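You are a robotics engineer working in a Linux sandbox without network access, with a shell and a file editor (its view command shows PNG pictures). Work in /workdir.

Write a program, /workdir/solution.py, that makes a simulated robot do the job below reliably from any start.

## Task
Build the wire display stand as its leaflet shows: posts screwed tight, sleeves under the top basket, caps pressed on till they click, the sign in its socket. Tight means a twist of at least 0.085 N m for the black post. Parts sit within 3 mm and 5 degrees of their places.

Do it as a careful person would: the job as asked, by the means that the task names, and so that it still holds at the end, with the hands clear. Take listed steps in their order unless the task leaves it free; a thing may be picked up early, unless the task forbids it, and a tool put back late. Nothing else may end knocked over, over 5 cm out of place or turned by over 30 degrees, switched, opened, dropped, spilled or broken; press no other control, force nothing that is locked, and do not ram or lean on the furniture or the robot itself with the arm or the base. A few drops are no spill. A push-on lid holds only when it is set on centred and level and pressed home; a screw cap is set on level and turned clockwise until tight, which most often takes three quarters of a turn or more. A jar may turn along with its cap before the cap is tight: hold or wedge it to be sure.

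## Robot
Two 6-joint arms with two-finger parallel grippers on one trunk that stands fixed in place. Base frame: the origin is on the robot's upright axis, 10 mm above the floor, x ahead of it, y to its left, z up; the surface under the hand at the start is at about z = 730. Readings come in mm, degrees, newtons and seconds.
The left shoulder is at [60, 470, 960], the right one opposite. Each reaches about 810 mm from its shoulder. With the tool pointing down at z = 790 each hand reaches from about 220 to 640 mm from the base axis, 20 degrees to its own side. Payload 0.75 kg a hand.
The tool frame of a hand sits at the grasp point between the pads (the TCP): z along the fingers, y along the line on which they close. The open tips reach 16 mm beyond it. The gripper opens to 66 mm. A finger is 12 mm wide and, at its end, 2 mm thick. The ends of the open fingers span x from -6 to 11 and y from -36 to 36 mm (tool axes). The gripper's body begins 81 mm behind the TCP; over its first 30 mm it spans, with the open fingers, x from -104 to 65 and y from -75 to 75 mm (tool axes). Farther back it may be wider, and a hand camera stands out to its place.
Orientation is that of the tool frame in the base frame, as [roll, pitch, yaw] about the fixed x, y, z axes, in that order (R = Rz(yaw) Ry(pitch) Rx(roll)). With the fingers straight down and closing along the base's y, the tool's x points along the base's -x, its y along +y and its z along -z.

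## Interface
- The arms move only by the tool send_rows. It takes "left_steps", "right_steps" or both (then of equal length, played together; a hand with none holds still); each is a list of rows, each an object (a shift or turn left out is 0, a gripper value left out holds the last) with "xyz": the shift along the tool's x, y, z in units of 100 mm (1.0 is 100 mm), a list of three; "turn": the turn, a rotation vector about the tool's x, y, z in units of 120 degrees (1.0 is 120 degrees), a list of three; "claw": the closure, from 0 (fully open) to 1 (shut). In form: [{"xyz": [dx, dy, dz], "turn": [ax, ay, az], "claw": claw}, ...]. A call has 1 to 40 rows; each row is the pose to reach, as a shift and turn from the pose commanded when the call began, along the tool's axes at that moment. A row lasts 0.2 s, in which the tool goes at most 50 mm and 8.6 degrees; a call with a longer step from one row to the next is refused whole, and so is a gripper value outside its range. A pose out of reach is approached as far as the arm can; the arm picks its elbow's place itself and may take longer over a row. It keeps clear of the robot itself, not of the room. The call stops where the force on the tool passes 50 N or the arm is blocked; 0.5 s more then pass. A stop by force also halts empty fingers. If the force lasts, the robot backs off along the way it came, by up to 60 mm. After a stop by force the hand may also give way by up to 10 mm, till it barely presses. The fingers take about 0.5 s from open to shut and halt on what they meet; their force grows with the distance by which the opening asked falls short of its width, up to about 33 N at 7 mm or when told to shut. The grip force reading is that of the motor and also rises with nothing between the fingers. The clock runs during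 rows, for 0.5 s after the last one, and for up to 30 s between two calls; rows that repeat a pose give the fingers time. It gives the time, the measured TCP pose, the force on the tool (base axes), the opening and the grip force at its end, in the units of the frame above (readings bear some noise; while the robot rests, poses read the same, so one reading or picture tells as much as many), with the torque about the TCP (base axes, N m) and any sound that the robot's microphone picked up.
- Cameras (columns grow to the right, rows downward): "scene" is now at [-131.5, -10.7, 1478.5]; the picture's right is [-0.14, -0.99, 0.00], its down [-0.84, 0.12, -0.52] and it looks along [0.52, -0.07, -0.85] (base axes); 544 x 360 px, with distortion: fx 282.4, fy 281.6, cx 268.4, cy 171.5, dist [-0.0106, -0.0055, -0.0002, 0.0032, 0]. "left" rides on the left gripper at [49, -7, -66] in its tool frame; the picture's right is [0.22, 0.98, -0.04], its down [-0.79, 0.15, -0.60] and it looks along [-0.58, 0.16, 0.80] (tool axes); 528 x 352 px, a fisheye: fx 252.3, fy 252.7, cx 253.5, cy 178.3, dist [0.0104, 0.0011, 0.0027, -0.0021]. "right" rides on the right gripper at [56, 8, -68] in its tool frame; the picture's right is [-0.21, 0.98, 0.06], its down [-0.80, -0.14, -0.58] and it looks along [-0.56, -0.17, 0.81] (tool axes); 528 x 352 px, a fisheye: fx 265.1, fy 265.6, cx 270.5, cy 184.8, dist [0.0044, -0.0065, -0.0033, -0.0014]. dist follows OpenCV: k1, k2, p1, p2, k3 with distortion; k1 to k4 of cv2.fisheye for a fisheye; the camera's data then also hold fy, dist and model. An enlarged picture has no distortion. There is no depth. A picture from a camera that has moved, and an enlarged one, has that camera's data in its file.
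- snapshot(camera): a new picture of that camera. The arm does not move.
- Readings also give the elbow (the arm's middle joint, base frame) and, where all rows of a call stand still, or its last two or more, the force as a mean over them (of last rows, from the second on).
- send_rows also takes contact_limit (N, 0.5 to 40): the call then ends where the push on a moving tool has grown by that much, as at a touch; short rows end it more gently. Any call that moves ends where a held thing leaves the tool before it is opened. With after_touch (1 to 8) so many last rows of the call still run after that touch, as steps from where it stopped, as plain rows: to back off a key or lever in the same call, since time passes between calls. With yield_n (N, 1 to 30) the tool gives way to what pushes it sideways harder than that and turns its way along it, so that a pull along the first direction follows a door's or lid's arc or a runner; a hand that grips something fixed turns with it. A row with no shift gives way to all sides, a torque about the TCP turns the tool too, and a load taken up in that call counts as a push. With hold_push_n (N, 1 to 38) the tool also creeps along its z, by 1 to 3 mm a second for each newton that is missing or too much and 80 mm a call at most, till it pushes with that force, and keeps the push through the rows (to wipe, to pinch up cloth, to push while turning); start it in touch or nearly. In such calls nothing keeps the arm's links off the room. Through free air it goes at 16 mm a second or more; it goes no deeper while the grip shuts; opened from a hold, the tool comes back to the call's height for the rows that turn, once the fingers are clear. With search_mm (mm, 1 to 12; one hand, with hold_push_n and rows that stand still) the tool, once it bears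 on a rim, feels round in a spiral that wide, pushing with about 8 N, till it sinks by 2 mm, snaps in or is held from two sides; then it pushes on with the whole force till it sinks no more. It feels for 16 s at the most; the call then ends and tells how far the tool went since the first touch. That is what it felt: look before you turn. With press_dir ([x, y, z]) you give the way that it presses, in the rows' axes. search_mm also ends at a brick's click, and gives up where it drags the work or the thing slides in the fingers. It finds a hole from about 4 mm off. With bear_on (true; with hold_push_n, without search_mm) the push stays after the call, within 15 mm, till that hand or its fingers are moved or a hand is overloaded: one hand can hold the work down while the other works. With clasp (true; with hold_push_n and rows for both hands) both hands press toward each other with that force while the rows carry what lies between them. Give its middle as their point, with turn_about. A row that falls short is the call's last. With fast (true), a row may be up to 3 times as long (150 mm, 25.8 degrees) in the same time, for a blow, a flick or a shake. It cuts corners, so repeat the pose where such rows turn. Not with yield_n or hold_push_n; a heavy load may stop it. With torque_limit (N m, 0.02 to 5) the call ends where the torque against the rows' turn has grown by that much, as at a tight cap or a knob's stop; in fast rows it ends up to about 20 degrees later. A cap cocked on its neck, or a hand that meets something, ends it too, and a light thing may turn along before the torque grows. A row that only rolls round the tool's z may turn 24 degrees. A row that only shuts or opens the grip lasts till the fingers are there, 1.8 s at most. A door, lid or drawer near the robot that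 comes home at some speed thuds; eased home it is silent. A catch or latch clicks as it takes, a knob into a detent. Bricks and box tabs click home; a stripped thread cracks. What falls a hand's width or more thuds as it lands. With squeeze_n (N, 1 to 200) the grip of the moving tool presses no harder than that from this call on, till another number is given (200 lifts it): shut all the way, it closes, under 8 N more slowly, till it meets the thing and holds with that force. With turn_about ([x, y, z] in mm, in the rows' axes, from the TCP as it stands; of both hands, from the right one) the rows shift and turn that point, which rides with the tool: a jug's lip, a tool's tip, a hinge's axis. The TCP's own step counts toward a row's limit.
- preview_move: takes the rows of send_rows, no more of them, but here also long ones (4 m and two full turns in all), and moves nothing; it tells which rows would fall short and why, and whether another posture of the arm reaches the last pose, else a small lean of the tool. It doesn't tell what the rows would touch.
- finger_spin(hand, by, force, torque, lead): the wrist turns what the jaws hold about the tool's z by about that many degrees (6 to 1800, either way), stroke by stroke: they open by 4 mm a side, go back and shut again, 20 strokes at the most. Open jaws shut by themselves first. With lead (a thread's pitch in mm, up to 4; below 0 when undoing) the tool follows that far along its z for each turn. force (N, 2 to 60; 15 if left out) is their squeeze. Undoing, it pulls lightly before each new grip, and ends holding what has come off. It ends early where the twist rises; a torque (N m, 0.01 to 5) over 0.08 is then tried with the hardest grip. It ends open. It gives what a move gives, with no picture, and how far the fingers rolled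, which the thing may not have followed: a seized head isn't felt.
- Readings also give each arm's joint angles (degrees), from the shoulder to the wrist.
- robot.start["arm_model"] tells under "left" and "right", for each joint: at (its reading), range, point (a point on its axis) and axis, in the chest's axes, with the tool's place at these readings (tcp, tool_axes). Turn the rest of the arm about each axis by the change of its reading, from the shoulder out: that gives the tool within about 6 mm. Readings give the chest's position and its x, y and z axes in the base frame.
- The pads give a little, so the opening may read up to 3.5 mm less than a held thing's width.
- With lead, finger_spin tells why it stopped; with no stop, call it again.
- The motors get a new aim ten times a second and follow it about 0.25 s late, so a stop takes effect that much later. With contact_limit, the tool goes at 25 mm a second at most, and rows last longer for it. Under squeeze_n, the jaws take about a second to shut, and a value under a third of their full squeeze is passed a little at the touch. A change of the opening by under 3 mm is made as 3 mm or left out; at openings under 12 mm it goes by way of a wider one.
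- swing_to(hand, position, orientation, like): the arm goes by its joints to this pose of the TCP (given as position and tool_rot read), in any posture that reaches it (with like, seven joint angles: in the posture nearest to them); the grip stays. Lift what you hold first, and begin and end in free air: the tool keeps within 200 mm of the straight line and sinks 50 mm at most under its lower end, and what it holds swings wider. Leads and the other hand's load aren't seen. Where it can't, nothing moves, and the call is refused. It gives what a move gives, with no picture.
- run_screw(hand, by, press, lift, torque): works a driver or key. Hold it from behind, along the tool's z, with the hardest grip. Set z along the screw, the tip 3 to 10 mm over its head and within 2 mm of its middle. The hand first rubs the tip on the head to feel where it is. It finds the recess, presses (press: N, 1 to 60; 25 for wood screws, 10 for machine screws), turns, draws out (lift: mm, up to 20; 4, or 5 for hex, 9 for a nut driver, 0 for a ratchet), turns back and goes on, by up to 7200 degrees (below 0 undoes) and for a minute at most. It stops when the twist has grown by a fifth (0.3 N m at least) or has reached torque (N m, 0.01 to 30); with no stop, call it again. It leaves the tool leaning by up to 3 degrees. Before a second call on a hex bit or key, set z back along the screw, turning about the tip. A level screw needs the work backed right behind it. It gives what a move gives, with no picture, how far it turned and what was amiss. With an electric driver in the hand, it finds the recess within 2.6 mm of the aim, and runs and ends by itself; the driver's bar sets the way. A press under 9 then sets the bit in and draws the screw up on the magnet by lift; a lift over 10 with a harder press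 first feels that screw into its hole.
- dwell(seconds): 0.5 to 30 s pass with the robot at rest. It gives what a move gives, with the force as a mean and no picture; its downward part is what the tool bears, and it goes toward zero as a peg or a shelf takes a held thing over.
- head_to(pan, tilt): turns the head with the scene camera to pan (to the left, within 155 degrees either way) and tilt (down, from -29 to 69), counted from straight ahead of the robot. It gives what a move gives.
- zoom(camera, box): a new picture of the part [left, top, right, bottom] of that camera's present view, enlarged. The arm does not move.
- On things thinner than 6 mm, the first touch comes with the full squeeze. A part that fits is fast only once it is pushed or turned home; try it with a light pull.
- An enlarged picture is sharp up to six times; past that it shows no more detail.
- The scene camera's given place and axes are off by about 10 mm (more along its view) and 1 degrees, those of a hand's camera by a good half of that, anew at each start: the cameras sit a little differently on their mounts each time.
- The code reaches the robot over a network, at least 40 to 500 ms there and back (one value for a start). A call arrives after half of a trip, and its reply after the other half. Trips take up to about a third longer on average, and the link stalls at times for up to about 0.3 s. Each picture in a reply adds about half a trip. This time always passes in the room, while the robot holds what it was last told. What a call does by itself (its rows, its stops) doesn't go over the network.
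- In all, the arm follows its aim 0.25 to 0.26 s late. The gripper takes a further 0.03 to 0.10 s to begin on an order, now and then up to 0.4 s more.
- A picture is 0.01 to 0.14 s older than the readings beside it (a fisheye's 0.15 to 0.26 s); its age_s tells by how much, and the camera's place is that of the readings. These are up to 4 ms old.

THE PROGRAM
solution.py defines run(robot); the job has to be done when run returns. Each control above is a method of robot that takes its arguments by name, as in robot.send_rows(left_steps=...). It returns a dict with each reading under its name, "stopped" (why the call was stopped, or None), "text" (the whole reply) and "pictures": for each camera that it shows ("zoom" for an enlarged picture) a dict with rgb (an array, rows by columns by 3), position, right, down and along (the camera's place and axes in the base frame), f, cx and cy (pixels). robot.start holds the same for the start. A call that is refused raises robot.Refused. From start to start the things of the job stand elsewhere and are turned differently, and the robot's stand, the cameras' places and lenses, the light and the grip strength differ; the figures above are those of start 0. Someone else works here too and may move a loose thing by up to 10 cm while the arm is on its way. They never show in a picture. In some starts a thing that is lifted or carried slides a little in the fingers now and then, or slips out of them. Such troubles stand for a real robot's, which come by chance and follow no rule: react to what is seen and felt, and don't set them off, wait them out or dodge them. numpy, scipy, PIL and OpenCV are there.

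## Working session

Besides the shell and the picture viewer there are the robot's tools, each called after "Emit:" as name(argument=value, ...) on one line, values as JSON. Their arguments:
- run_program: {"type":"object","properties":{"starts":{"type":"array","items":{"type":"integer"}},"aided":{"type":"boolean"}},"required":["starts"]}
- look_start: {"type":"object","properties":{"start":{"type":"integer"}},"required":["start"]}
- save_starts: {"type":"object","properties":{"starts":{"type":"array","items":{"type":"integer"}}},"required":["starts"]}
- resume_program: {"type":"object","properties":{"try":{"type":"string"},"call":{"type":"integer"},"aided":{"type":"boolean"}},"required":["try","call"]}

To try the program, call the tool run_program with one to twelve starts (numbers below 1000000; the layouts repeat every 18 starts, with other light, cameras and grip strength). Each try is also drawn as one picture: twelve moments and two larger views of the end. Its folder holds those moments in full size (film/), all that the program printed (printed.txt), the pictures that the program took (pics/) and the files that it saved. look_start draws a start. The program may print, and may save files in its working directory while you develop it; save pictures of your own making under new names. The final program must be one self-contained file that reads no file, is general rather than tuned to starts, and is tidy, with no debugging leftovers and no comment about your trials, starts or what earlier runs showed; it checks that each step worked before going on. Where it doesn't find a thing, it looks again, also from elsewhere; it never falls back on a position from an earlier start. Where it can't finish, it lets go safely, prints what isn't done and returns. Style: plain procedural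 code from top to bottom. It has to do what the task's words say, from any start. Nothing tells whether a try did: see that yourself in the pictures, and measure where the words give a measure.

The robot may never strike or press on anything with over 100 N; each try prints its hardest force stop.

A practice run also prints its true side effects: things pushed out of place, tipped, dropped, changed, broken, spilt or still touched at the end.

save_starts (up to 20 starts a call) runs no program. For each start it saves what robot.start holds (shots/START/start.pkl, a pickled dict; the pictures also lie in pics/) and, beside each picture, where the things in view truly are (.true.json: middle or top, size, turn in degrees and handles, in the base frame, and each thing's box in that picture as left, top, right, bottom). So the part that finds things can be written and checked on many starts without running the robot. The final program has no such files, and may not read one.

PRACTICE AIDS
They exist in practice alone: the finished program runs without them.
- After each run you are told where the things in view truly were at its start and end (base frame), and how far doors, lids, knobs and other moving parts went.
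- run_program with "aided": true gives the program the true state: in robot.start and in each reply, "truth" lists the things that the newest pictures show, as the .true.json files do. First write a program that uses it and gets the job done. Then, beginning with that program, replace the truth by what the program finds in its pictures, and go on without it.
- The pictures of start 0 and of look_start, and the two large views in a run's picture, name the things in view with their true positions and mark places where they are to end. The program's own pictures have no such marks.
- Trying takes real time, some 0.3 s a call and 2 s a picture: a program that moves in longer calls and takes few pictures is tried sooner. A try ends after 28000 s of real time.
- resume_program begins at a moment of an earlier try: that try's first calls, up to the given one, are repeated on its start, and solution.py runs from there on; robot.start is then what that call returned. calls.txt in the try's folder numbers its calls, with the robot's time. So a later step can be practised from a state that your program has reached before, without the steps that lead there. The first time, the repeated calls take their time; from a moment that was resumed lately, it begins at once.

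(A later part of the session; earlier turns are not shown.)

```bash
cd /workdir && cat src/kin.py src/motion.py
```

```text
"""Builds the wire display stand with two arms and their hand cameras.

Lengths are in mm and angles in degrees. A pose is a 4 x 4 matrix; most functions also take stacks of them.
"""
import cv2
import numpy as np
from scipy import ndimage
from scipy.sparse.csgraph import dijkstra
from scipy.spatial.transform import Rotation


class Trouble(Exception):
    """A step that could not be done."""


# ---------------------------------------------------------------- poses

UP = np.array([0.0, 0.0, 1.0])
ORIGIN = np.zeros(3)


def rot_about(axis, deg):
    i, j = (axis + 1) % 3, (axis + 2) % 3
    out = np.zeros(np.shape(deg) + (3, 3))
    out[..., axis, axis] = 1.0
    out[..., i, i] = out[..., j, j] = np.cos(np.radians(deg))
    out[..., j, i] = np.sin(np.radians(deg))
    out[..., i, j] = -out[..., j, i]
    return out


def rot_x(deg):
    return rot_about(0, deg)


def rot_y(deg):
    return rot_about(1, deg)


def rot_z(deg):
    return rot_about(2, deg)


def rot_of(vector):
    return Rotation.from_rotvec(vector, degrees=True).as_matrix()


def vector_of(rot):
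    return Rotation.from_matrix(rot).as_rotvec(degrees=True)


def pose(rot, position=ORIGIN):
    out = np.zeros(np.broadcast_shapes(np.shape(rot)[:-2], np.shape(position)[:-1]) + (4, 4))
    out[..., :3, :3] = rot
    out[..., :3, 3] = position
    out[..., 3, 3] = 1.0
    return out


def shift(position):
    return pose(np.eye(3), position)


def inverse(frame):
    back = np.swapaxes(frame[..., :3, :3], -1, -2)
    return pose(back, -(back @ frame[..., :3, 3:])[..., 0])


def apply(frame, points):
    points = np.asarray(points, float)
    turned = points @ np.swapaxes(frame[..., :3, :3], -1, -2)
    return turned + (frame[..., :3, 3] if points.ndim == 1 or frame.ndim == 2 else frame[..., None, :3, 3])


def length(v):
    return np.linalg.norm(v, axis=-1)


def unit(v):
    return np.asarray(v, float) / np.maximum(length(v), 1e-12)[..., None]


def wrap(deg, period=360.0):
    return (deg + period / 2) % period - period / 2


def angle_of(y, x):
    return np.degrees(np.arctan2(y, x))


def yaw_of(frame):
    return angle_of(frame[..., 1, 0], frame[..., 0, 0])


def tilt_of(frame):
    return angle_of(length(frame[..., :2, 2]), frame[..., 2, 2])


def grid(*axes):
    return np.stack(np.meshgrid(*axes, indexing="ij"), -1).reshape(-1, len(axes)).astype(float)


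def pose_gap(goal, frame, point=ORIGIN):
    """The shift of a point that rides on a frame, and the turn, that lead from the frame to the goal."""
    return np.append(apply(goal, point) - apply(frame, point), vector_of(goal[:3, :3] @ frame[:3, :3].T))


# ---------------------------------------------------------------- the arms' build

HANDS = ("left", "right")
OTHER = {"left": "right", "right": "left"}
SIDE = {"left": -1.0, "right": 1.0}
SHOULDER = {"left": np.array([60.0, 470.0, 960.0]), "right": np.array([60.0, -470.0, 960.0])}
UPPER_ARM = np.array([59.55, 0.0, 300.0])
FOREARM = 300.0
HAND_LENGTH = 199.7
JOINT_LOW = np.array([-168.0, -98.0, 22.0, -165.0, -96.0, -165.0])
JOINT_HIGH = np.array([168.0, 66.0, 170.0, 165.0, 118.0, 165.0])
TOOL_IN_LINK = rot_y(90.0)
FULL_OPENING = 66.0


def chain(hand, q):
    """Tool pose, a point on each joint's axis, and the axes, for joint angles q."""
    s = SIDE[hand]
    waist = rot_z(s * q[..., 0])
    elbow = SHOULDER[hand] + waist @ rot_y(q[..., 1]) @ UPPER_ARM
    fore = waist @ rot_y(q[..., 1] + q[..., 2] - 90.0)
    wrist = elbow + FOREARM * fore[..., 0]
    rolled = fore @ rot_x(s * q[..., 3])
    link = rolled @ rot_y(q[..., 4]) @ rot_x(s * q[..., 5])
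    shoulder = np.broadcast_to(SHOULDER[hand], elbow.shape)
    points = np.stack([shoulder, shoulder, elbow, wrist, wrist, wrist], -2)
    axes = np.stack([s * waist[..., 2], waist[..., 1], waist[..., 1],
                     s * fore[..., 0], rolled[..., 1], s * link[..., 0]], -2)
    return pose(link @ TOOL_IN_LINK, wrist + HAND_LENGTH * link[..., 0]), points, axes


def forward(hand, q):
    return chain(hand, q)[0]


def jacobian(hand, q, point=ORIGIN):
    """Tool pose, and the shift of a point on the tool and its turn for one degree of each joint."""
    tool, points, axes = chain(hand, q)
    return tool, np.vstack([np.radians(np.cross(axes, apply(tool, point) - points)).T, axes.T])


def joints_for(hand, tool):
    """Joint angles for a tool pose, with the forearm rolled least; NaN where it is out of reach."""
    s = SIDE[hand]
    wrist = tool[..., :3, 3] - HAND_LENGTH * tool[..., :3, 2] - SHOULDER[hand]
    upper, span, crook = length(UPPER_ARM), length(wrist), angle_of(UPPER_ARM[0], UPPER_ARM[2])
    raised = np.arccos(np.clip((upper ** 2 + span ** 2 - FOREARM ** 2) / (2 * upper * span), -1, 1))
    bent = np.arccos(np.clip((span ** 2 - upper ** 2 - FOREARM ** 2) / (2 * upper * FOREARM), -1, 1))
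    yaw = angle_of(wrist[..., 1], wrist[..., 0])
    q1 = angle_of(length(wrist[..., :2]), wrist[..., 2]) - np.degrees(raised) - crook
    q2 = np.degrees(bent) + crook
    link = rot_y(90.0 - q1 - q2) @ rot_z(-yaw) @ tool[..., :3, :3] @ TOOL_IN_LINK.T
    q3 = wrap(angle_of(link[..., 1, 0], -link[..., 2, 0]), 180.0)
    link = rot_x(-q3) @ link
    q4 = angle_of(-link[..., 2, 0], link[..., 0, 0])
    q5 = angle_of(-link[..., 1, 2], link[..., 1, 1])
    q = np.stack([s * yaw, q1, q2, s * q3, q4, s * q5], -1)
    return np.where(np.all((q >= JOINT_LOW) & (q <= JOINT_HIGH), -1, keepdims=True), q, np.nan)


def solve_near(hand, goal, q, point=ORIGIN):
    """Joint angles close to q that bring a point of the tool to its place at the goal pose."""
    weight = np.array([1, 1, 1, 3, 3, 3.0])
    start = q
    for _ in range(12):
        tool, slopes = jacobian(hand, q, point)
        step = np.linalg.lstsq(np.vstack([slopes * weight[:, None], 0.15 * np.eye(6)]),
                               np.append(pose_gap(goal, tool, point) * weight, 0.15 * (start - q)), rcond=None)[0]
        q = np.clip(q + step / max(1.0, np.abs(step).max() / 15), JOINT_LOW - 2, JOINT_HIGH + 2)
        if np.abs(step).max() < 0.005:
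            break
    return q


def tool_rot(heading, tilt, roll=0.0):
    """Tool axes: fingers tilted from straight down toward the heading, then rolled about themselves."""
    return rot_z(heading) @ rot_y(180.0 - tilt) @ rot_z(roll)


def bearing(hand, point):
    return angle_of(point[..., 1] - SHOULDER[hand][1], point[..., 0] - SHOULDER[hand][0])


# ---------------------------------------------------------------- reading and moving the arms

def gravity_torques(hand, q):
    tool, points, axes = chain(hand, q)
    masses = ((0.8, 0.35 * points[1] + 0.65 * points[2], 2), (0.75, (points[2] + points[3]) / 2, 3),
              (0.8, apply(tool, [-15.0, 0.0, -115.0]), 6))
    return sum(-9.81e-3 * kg * np.cross(axes, centre - points)[:, 2] * (np.arange(6) < joints)
               for kg, centre, joints in masses)


def note_readings(job, reply):
    """Keep both arms' readings; the pose reading sharpens the coarser joint readings."""
    for hand in HANDS:
        arm = job[hand]
        read = pose(Rotation.from_euler("xyz", reply[hand + "_tool_rot"], degrees=True).as_matrix(),
                    reply[hand + "_position"])
        q = np.delete(np.array(reply[hand + "_joint angles"], float), 2)
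        tool, slopes = jacobian(hand, q)
        weight = np.array([1, 1, 1, 2, 2, 2.0])
        q += np.linalg.lstsq(np.vstack([slopes * weight[:, None], 2 * np.eye(6)]),
                             np.append(pose_gap(read, tool) * weight, np.zeros(6)), rcond=None)[0]
        arm["way"] = np.clip(arm["way"] + (q - arm.get("q", q)) / 0.25, -1, 1)
        arm.update(q=q, read=read, width=reply[hand + "_width"], gravity=gravity_torques(hand, q),
                   force=np.array(reply[hand + "_wrist_force"]), torque=np.array(reply[hand + "_ft_torque"]))
    return reply


def joint_errors(errors, gravity, way):
    """By how much the joints truly differ from their readings: offset, give under load, and play."""
    return errors[:6] + errors[6:12] * gravity + errors[12:18] * way


def true_joints(job, hand):
    arm = job[hand]
    return arm["q"] + joint_errors(arm["errors"], arm["gravity"], arm["way"])


def true_tool(job, hand):
    return forward(hand, true_joints(job, hand))


def command_for(job, hand, q, way):
    """The command that leaves the soft joints truly at q when they arrive going this way (0: staying)."""
    arm, gravity = job[hand], gravity_torques(hand, q)
    sag = np.array([0, 0.146, 0.13, 0.75, 0.42, 0]) * gravity + arm["sag"]
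    friction = np.array([0.11, 0.33 + 0.08 * abs(gravity[1]), 0.45, 0.12, 0.22, 0.22]) + arm["friction"]
    return q - joint_errors(arm["errors"], gravity, np.where(way, way, arm["way"])) - sag + way * friction


def swing_to_command(job, hand, command):
    goal = forward(hand, command)
    reply = note_readings(job, job["robot"].swing_to(
        hand=hand, position=goal[:3, 3].tolist(), like=np.insert(command, 2, 0.0).tolist(),
        orientation=Rotation.from_matrix(goal[:3, :3]).as_euler("xyz", degrees=True).tolist()))
    job[hand]["aim"] = command_for(job, hand, true_joints(job, hand), np.zeros(6)) if reply["stopped"] else command
    return reply


def play(job, hand, commands, opening=None, **options):
    """Send joint commands as rows. Tells whether all of them were played."""
    arm = job[hand]
    filled, last = [], arm["aim"]
    for q in commands:
        gap = pose_gap(forward(hand, q), forward(hand, last))
        turn_limit = 23.0 if np.array_equal(q[:5], arm["aim"][:5]) and np.array_equal(q[:5], last[:5]) else 7.5
        count = int(max(1, np.ceil(length(gap[:3]) / 42), np.ceil(length(gap[3:]) / turn_limit),
                        np.ceil(np.abs(q - last).max() / 23)))
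        filled += list(np.linspace(last, q, count + 1)[1:])
        last = q
    for first in range(0, len(filled), 40):
        batch = np.array(filled[first:first + 40])
        rows = [{"xyz": (step[:3, 3] / 100).tolist(), "turn": (vector_of(step[:3, :3]) / 120).tolist()}
                for step in inverse(forward(hand, arm["aim"])) @ forward(hand, batch)]
        if opening is not None:
            rows[0]["claw"] = float(np.clip(1 - opening / FULL_OPENING, 0, 1))
        reply = note_readings(job, job["robot"].send_rows(**{hand + "_steps": rows}, **options))
        arm.update(aim=batch[-1], told=reply["text"])
        if reply["stopped"]:
            note(job, "stop", reply["stopped"])  #dev
            arm["aim"] = command_for(job, hand, true_joints(job, hand), np.zeros(6))
            return False
    return True


def follow(job, hand, path, learn=True, **options):
    """Lead the true joints along a path, allowing for sag and friction, and learn from where they end."""
    arm = job[hand]
    last, commands = true_joints(job, hand), []
    for q in path:
        way = np.sign(q - last) * (np.abs(q - last) > 0.02)
        commands.append(command_for(job, hand, q, way))
        last = q
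    done = play(job, hand, commands, **options)
    if done and learn:
        miss = np.clip(true_joints(job, hand) - last, -0.8, 0.8) * [1, 1, 1, abs(last[4]) > 25, 1, 0]
        arm["sag"] = np.clip(arm["sag"] + 0.35 * miss, -1.5, 1.5)
        arm["friction"] = np.clip(arm["friction"] - 0.15 * miss * way, -0.1, 0.3)
    return done


def straight_joints(hand, q, goal, step, point=ORIGIN):
    """Joint angles along the straight way from q to the goal pose."""
    first = forward(hand, q)
    gap = pose_gap(goal, first)
    path = [q]
    for share in np.linspace(0, 1, int(max(length(gap[:3]) / step, length(gap[3:]) / 4.0)) + 2)[1:]:
        between = pose(rot_of(gap[3:] * share) @ first[:3, :3], first[:3, 3] + gap[:3] * share)
        path.append(solve_near(hand, between, path[-1], point))
    return path[1:]


def glide(job, hand, goal, step=10.0, point=ORIGIN, **options):
    """Move the true tool along a straight line, step mm a row."""
    return follow(job, hand, straight_joints(hand, true_joints(job, hand), goal, step, point), **options)


def nudge(job, hand, wanted, point=ORIGIN, learn=True):
    """Shift a point of the tool a little, by as few joints as will do it, since each joint that moves adds its error."""
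    q = true_joints(job, hand)
    slopes = jacobian(hand, q, point)[1][:3]
    weight = np.array([1.0, 1.0, 0.3])
    choices = []
    for used in grid(*[(0, 1)] * 3, (0,), (0, 1), (0,)):
        step = np.linalg.lstsq(np.vstack([slopes * used * weight[:, None], 0.4 * np.eye(6)]),
                               np.append(wanted * weight, np.zeros(6)), rcond=None)[0]
        cost = length((slopes @ step - wanted) * weight) ** 2 + used @ [0.12, 0.1, 0.2, 0, 0.2, 0] + 0.4 * step @ step
        choices.append((cost, step))
    return follow(job, hand, [q + min(choices, key=lambda choice: choice[0])[1]], learn)


def settle(job, hand, goal, point=ORIGIN, within=0.8, height=1.5, tries=5):
    """Creep till a point of the tool stands where the goal pose puts it. Returns what is still missing."""
    for attempt in range(tries + 1):
        gap = pose_gap(goal, true_tool(job, hand), point)
        aligned = length(gap[3:]) < 1.2 or attempt > 1
        if attempt == tries or (length(gap[:2]) < within and abs(gap[2]) < height and aligned):
            return gap[:3]
        if aligned and length(gap[:3]) < 6:
            nudge(job, hand, gap[:3], point)
        else:
            glide(job, hand, goal, 6.0, point)


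def swing(job, hand, q, halvings=3):
    """Go by the joints to the true angles q."""
    start = true_joints(job, hand)
    job[hand]["sag"] *= 0.5
    try:
        reply = swing_to_command(job, hand, command_for(job, hand, q, np.sign(np.round(q - start))))
    except job["robot"].Refused as refusal:
        if not halvings:
            raise Trouble("the %s arm cannot swing: %s" % (hand, refusal))
        swing(job, hand, (start + q) / 2, halvings - 1)
        swing(job, hand, q, halvings - 1)
        return
    if reply["stopped"]:
        raise Trouble("the %s arm was stopped on its way: %s" % (hand, reply["stopped"]))


def travel(job, hand, goal):
    """Bring an arm to true joint angles by a clear way; slowly, if it carries the basket."""
    load = job[hand]["load"]
    for q in route(job, hand, goal):
        if load and load["kind"] == "basket":
            start = true_joints(job, hand)
            if not follow(job, hand, np.linspace(start, q, 3 + int(np.abs((q - start) / [2, 2, 2, 5, 4, 6]).max()))[1:]):
                raise Trouble("the %s arm was stopped on its way" % hand)
        swing(job, hand, q)


def set_grip(job, hand, opening, squeeze=200):
    play(job, hand, [job[hand]["aim"]], opening, squeeze_n=squeeze)
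    return job[hand]["width"]
```

```bash
cd /workdir && cat src/shapes.py src/space.py src/world.py src/start.py src/devlog.py
```

```text
# ---------------------------------------------------------------- the kit's shapes, at full size

CORNERS = np.array([[110.0, 60.0, 0.0], [-110.0, 60.0, 0.0], [-110.0, -60.0, 0.0], [110.0, -60.0, 0.0]])
SHELF_HEIGHT = 17.7
STUD_FOOT = 58.0
STUD_TOP = 67.0
POST_LENGTH = 150.0
RING_TOP = 100.0
SOCKET = np.array([0.0, 67.0, 24.0])


def rod(start, end, radius, end_radius=None):
    return [*start, *end, radius, radius if end_radius is None else end_radius]


def lathe(profile, places=(ORIGIN,)):
    """Upright rods from (bottom, top, bottom radius, top radius) rows."""
    return [rod((x, y, z0), (x, y, z1), r0, r1) for x, y, _ in places for z0, z1, r0, r1 in profile]


def wire_shelf(z):
    rods = [rod((x, -60, z + 4.3), (x, 60, z + 4.3), 1.2) for x in np.linspace(-74, 74, 9)]
    heights = (z + 1.95, z + 21.7)
    xs, ys = np.linspace(-96.6, 96.6, 9), np.linspace(-46.6, 46.6, 5)
    for s in (1, -1):
        for h in heights:
            rods += [rod((-97, 60 * s, h), (97, 60 * s, h), 1.8), rod((110 * s, -47, h), (110 * s, 47, h), 1.8)]
        rods.append(rod((-110, 30 * s, z + 1.8), (110, 30 * s, z + 1.8), 1.8))
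        rods += [rod((xs[k], 60 * s, heights[k % 2]), (xs[k + 1], 60 * s, heights[1 - k % 2]), 1.3) for k in range(8)]
        rods += [rod((110 * s, ys[k], heights[k % 2]), (110 * s, ys[k + 1], heights[1 - k % 2]), 1.3) for k in range(4)]
    return rods


SHAPES = {
    "base": lathe([(0, 4.4, 11, 11), (4.4, 16.8, 7.6, 7.6), (16.8, 41.6, 13.4, 13.4), (41.6, STUD_FOOT, 7.8, 7.8)], CORNERS)
    + wire_shelf(SHELF_HEIGHT),
    "basket": lathe([(0, 24.1, 14, 14)], CORNERS) + wire_shelf(0.0),
    "post": lathe([(0, RING_TOP - 2, 8, 8), (RING_TOP - 2, RING_TOP, 10.5, 10.5), (RING_TOP, POST_LENGTH - 1, 8, 8),
                   (POST_LENGTH - 1, POST_LENGTH, 8, 7)]),
    "sleeve": lathe([(0, 3, 14.25, 14.25), (3, 26, 11.3, 10.3)]),
    "cap": lathe([(0, 13, 11, 11), (13, 16, 11, 8)]),
}


def rods_of(job, kind):
    return np.array(SHAPES[kind]) * job["scale"]


def things_of(job, *kinds):
    return [thing for thing in job["things"] if thing["kind"] in kinds]


def new_thing(job, kind, frame):
    job["things"].append({"kind": kind, "pose": frame, "state": "loose"})
    return job["things"][-1]


def points_along(rods, spacing):
    """Points on the rods' axes, with the radius there and the length that each stands for."""
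    points = []
    for one in rods:
        span = length(one[3:6] - one[:3])
        count = int(np.ceil(span / spacing))
        points += [[*(one[:3] + t * (one[3:6] - one[:3])), one[6], span / count] for t in (np.arange(count) + 0.5) / count]
    return np.array(points)


def outer_points(job, thing):
    rods = rods_of(job, thing["kind"])
    ends = np.vstack([rods[:, :3], rods[:, 3:6]])
    widths = np.tile(rods[:, 6], 2)[:, None] * [1, 1, 0]
    return apply(thing["pose"], grid(*zip((ends - widths).min(0), (ends + widths).max(0))))


# ---------------------------------------------------------------- keeping clear of things

# Balls (x, y, z, radius) that cover one finger, from its pad outward, and the rest of the hand.
FINGER_BALLS = np.array([[0, 1, 13, 3], [5, 1, 13, 3], [-1, 2.5, 6, 4], [6, 2.5, 6, 4], [-3, 4, -2, 5], [8, 4, -2, 5],
                         [-5, 6, -12, 6.5], [9, 6, -12, 6.5], [-8, 10, -25, 9], [10, 10, -25, 9],
                         [-11, 16, -42, 13], [12, 16, -42, 13], [-13, 20, -62, 18], [13, 20, -62, 18]])
HAND_BALLS = np.array([[0, y, -89, 25] for y in (-58, -36, 36, 58)]
                      + [[x, y, -95, 25] for x in (-16, 16) for y in (-14, 14)]
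                      + [[-88, -8, -115, 34], [-88, 8, -115, 34], [-50, 0, -135, 25], [42, 0, -110, 16],
                         [0, 0, -125, 40], [0, 0, -160, 38], [0, 0, -200, 40]], float)


def prism(centre, yaw, half, rounding, bottom, top):
    """An upright obstacle whose ground plan is a rectangle, widened all round by the rounding."""
    return [centre[0], centre[1], np.cos(np.radians(yaw)), np.sin(np.radians(yaw)), *half, rounding, bottom, top]


def ball_gaps(balls, prisms):
    """Distance of each ball from the nearest prism."""
    x, y, z, radius = np.moveaxis(balls, -1, 0).astype(np.float32)
    gap = np.full(x.shape, 1000.0, np.float32)
    for cx, cy, c, s, half_x, half_y, rounding, bottom, top in np.float32(prisms):
        along = np.maximum(np.abs(c * (x - cx) + s * (y - cy)) - half_x, 0)
        across = np.maximum(np.abs(c * (y - cy) - s * (x - cx)) - half_y, 0)
        beside = np.maximum(np.sqrt(along ** 2 + across ** 2) - rounding, 0)
        beyond = np.maximum(np.maximum(bottom - z, z - top), 0)
        gap = np.minimum(gap, np.sqrt(beside ** 2 + beyond ** 2))
    return gap - radius


def placed_balls(frame, balls):
    centres = apply(frame, balls[:, :3])
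    return np.concatenate([centres, np.broadcast_to(balls[:, 3:], centres.shape[:-1] + (1,))], -1)


def hand_balls(job, hand, opening=None):
    """Balls that cover a hand, in the tool's frame: as it is now with its load, or empty at a given opening."""
    arm = job[hand]
    finger = FINGER_BALLS + [0, (arm["width"] if opening is None else opening) / 2, 0, 0]
    camera = np.append(apply(arm["mount"], [0, 0, -9.0]), 17.0)
    balls = [finger, finger * [1, -1, 1, 1], HAND_BALLS, [camera, (camera + [42, 0, -110, 11]) / 2]]
    if opening is None and arm["load"]:
        balls.append(placed_balls(arm["load"]["held"], thing_balls(job, arm["load"]["kind"])))
    return np.vstack(balls)


def arm_balls(hand, q, balls):
    tool, points, _ = chain(hand, q)
    share = np.linspace(0.15, 1.0, 7)[:, None]
    fore = points[..., 3:4, :] * (1 - share) + points[..., 2:3, :] * share
    return np.concatenate([placed_balls(tool, balls), np.insert(fore, 3, 38.0, axis=-1)], -2)


def clearance(job, hand, q, balls, prisms):
    """Least distance of an arm at joint angles q from the prisms."""
    return ball_gaps(arm_balls(hand, q, balls), prisms).min(-1)


def gap_to_other_arm(job, hand, q, balls):
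    mine = arm_balls(hand, q, balls).astype(np.float32)
    gap = np.full(mine.shape[:-1], 1000.0)
    for ball in arm_balls(OTHER[hand], true_joints(job, OTHER[hand]), hand_balls(job, OTHER[hand])):
        gap = np.minimum(gap, length(mine[..., :3] - ball[:3]) - ball[3])
    return (gap - mine[..., 3]).min(-1) - 10.0


def free_room(job, hand, q, balls, prisms):
    return np.minimum(clearance(job, hand, q, balls, prisms), gap_to_other_arm(job, hand, q, balls))


def route(job, hand, goal):
    """Joint angles to pass, one after the other, on a clear way to the goal."""
    start, balls, prisms = true_joints(job, hand), hand_balls(job, hand), obstacles(job)
    travel = np.array([9.0, 9.0, 7.0, 3.0, 4.5, 2.5])
    ends = np.array([start, goal])
    at_ends = free_room(job, hand, ends, balls, prisms)
    chance = np.random.default_rng(0)

    def is_clear(first, last, margin):
        qs = np.linspace(first, last, 3 + int(length((last - first) * travel) / 12))
        heights = forward(hand, qs)[:, 2, 3]
        needed = np.min(at_ends - 1.0 + length((qs[:, None] - ends) * travel) / 12, axis=1)
        return (heights.min() > min(heights[0], heights[-1]) - 30
                and np.all(free_room(job, hand, qs, balls, prisms) >= np.minimum(needed, margin)))

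    for count, margin in ((0, 20.0), (150, 20.0), (500, 12.0), (1200, 6.0)):
        spread = np.array([12, 12, 15, 25, 25, 30]) * chance.uniform(0.2, 2.0, (count, 1))
        nodes = start + (goal - start) * np.clip(chance.uniform(-0.3, 1.3, (count, 1)), 0, 1)
        nodes += spread * (chance.normal(size=(count, 6)) - [0, 1, 0.3, 0, 0, 0])
        nodes = np.clip(nodes, JOINT_LOW, JOINT_HIGH)
        nodes = np.vstack([ends, nodes[(free_room(job, hand, nodes, balls, prisms) > margin + 8)
                                       & (np.abs(nodes[:, 4]) > 10)]])
        cost = length((nodes[:, None] - nodes) * travel) + 120.0
        passed = set()
        for _ in range(count + 1):
            before = dijkstra(cost, indices=1, return_predecessors=True)[1]
            if before[0] < 0:
                break
            path = [0]
            while path[-1] != 1:
                a, b = path[-1], before[path[-1]]
                if (a, b) not in passed and not is_clear(nodes[a], nodes[b], margin):
                    cost[a, b] = cost[b, a] = 0.0
                    break
                passed.add((a, b))
                path.append(b)
            else:
                return nodes[path[1:]]
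    raise Trouble("the %s arm finds no clear way" % hand)


def thing_balls(job, kind):
    """Balls that cover a thing, in its own frame."""
    if kind in ("base", "basket"):
        lift = SHELF_HEIGHT * (kind == "base")
        balls = grid(np.linspace(-110, 110, 9), np.linspace(-60, 60, 5), (12 + lift,), (15,))
    elif kind == "sign":
        balls = np.vstack([grid(np.linspace(-42, 42, 6), (0,), (38, 53, 68), (8,)), grid((-5, 5), (0,), (6, 18), (6,))])
    else:
        balls = {"post": grid((0,), (0,), np.linspace(9, 141, 11), (9.5,)), "cap": np.array([[0, 0, 8, 12.0]]),
                 "sleeve": np.array([[0, 0, 9, 15.0], [0, 0, 17, 12.0]])}[kind]
    return balls * job["scale"]


def room_prisms(job):
    """The table, the robot's bench, the leaflet, and the higher table on the right with its lamp."""
    table, edge = job["table"], job["right_edge"]
    return [prism((600, 0), 0, (2000, 2000), 0, 0, table),
            prism((-100, 0), 0, (310, 2000), 0, 0, 840),
            prism((1260, 0), 0, (500, 2000), 0, 0, table + 300),
            prism((740, edge - 520), 0, (500, 500), 0, table + 125, table + 165),
            prism((780, edge - 560), 0, (500, 500), 0, 0, table + 165),
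            prism((860, edge - 580), 0, (500, 500), 0, 0, table + 700),
            prism((830, edge - 370), 0, (500, 500), 0, table + 490, table + 700)]


def obstacles(job, ignore=()):
    prisms = room_prisms(job)
    if not job["surveyed"]:
        return prisms + [prism((740, 0), 0, (500, 2000), 0, 0, job["table"] + 165)]
    return prisms


def new_job(robot):
    job = {"robot": robot, "things": [], "views": [], "surveyed": False, "right_edge": -200.0}
    for hand in HANDS:
        job[hand] = {"way": np.zeros(6), "sag": np.zeros(6), "friction": np.zeros(6), "load": None}
    note_readings(job, robot.start)
    for hand in HANDS:
        pic = robot.start["pictures"][hand]
        axes = Rotation.from_matrix(np.array([pic["right"], pic["down"], pic["along"]]).T).as_matrix()
        job[hand].update(lens=pic, told_mount=inverse(job[hand]["read"]) @ pose(axes, pic["position"]))
    for kind in ("base", "basket"):
        job[kind] = new_thing(job, kind, np.eye(4))
    unknowns = np.zeros(len(FIRST_DOUBT))
    unknowns[[FIRST_UNKNOWN["scale"], FIRST_UNKNOWN["table"]]] = 0.96, 738.0
    use_unknowns(job, unknowns)
    return job

# ---- development only ----
import pickle, time, traceback, zlib, base64
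np.set_printoptions(suppress=True, precision=2, linewidth=200, legacy='1.25')
class Logged:
    def __init__(s, robot):
        s.r = robot; s.start = robot.start; s.Refused = robot.Refused; s.n = 0
        s.log = [(0, 'start', {}, s.strip(robot.start))]; s.truth = robot.start.get('truth')
    def strip(s, r):
        o = {k: v for k, v in r.items() if k != 'pictures'}
        o['pictures'] = {c: {k: v for k, v in p.items() if k != 'rgb'} for c, p in r.get('pictures', {}).items()}
        return o
    def __getattr__(s, name):
        def f(**kw):
            s.n += 1
            try:
                r = getattr(s.r, name)(**kw)
            except s.Refused as e:
                s.log.append((s.n, name, kw, {'refused': str(e)})); NOTES.append('%d refused %s' % (s.n, str(e)[:150])); raise
            s.log.append((s.n, name, kw, s.strip(r)))
            if r.get('truth'): s.truth = r['truth']
            for k, v in r.items():
                if 'out of reach' in k or 'sound' in k or 'hear' in k: NOTES.append('%d %s: %s' % (s.n, k[:80], str(v)[:80]))
            return r
        return f
EXTRA = {'pics': {}, 'marks': {}}; NOTES = []
def note(job, *what):
    NOTES.append('%d ' % job['robot'].n + ' '.join('%.2f' % w if isinstance(w, (float, np.floating)) else str(w) for w in what))
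def slim(p): return {k: v for k, v in p.items() if k not in ('rgb', 'tints', 'hidden')}
_take = take_picture
def take_picture(job, *a, **k):
    p = _take(job, *a, **k); p['dbg'] = []; EXTRA['pics'][p['n']] = slim(p); return p
def frozen(job):
    j = {k: v for k, v in job.items() if k not in ('robot', 'views')}
    for h in HANDS: j[h] = dict(j[h], lens=dict(slim(j[h]['lens']), shape=j[h]['lens']['rgb'].shape))
    return zlib.compress(pickle.dumps(j))
def thaw(robot, blob):
    job = pickle.loads(zlib.decompress(blob)); job.update(robot=robot, views=[])
    for h in HANDS: job[h]['lens']['rgb'] = np.zeros(job[h]['lens']['shape'], np.uint8)
    return job
def mark(job, name):
    EXTRA['marks'][name] = (job['robot'].n, frozen(job)); note(job, 'MARK', name)
_inner_run = run
def run(robot):
    L = Logged(robot)
    t0 = time.time(); c0 = time.process_time()
    try:
        _inner_run(L)
    except Exception:
        NOTES.append(traceback.format_exc()); print(traceback.format_exc()[-400:])
    finally:
        pickle.dump(L.log, open('log.pkl', 'wb'))
        pickle.dump(EXTRA, open('extra.pkl', 'wb'))
        open('notes.txt', 'w').write('\n'.join(NOTES) + '\n')
        print('real %.0f s, cpu %.0f s' % (time.time() - t0, time.process_time() - c0))
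```

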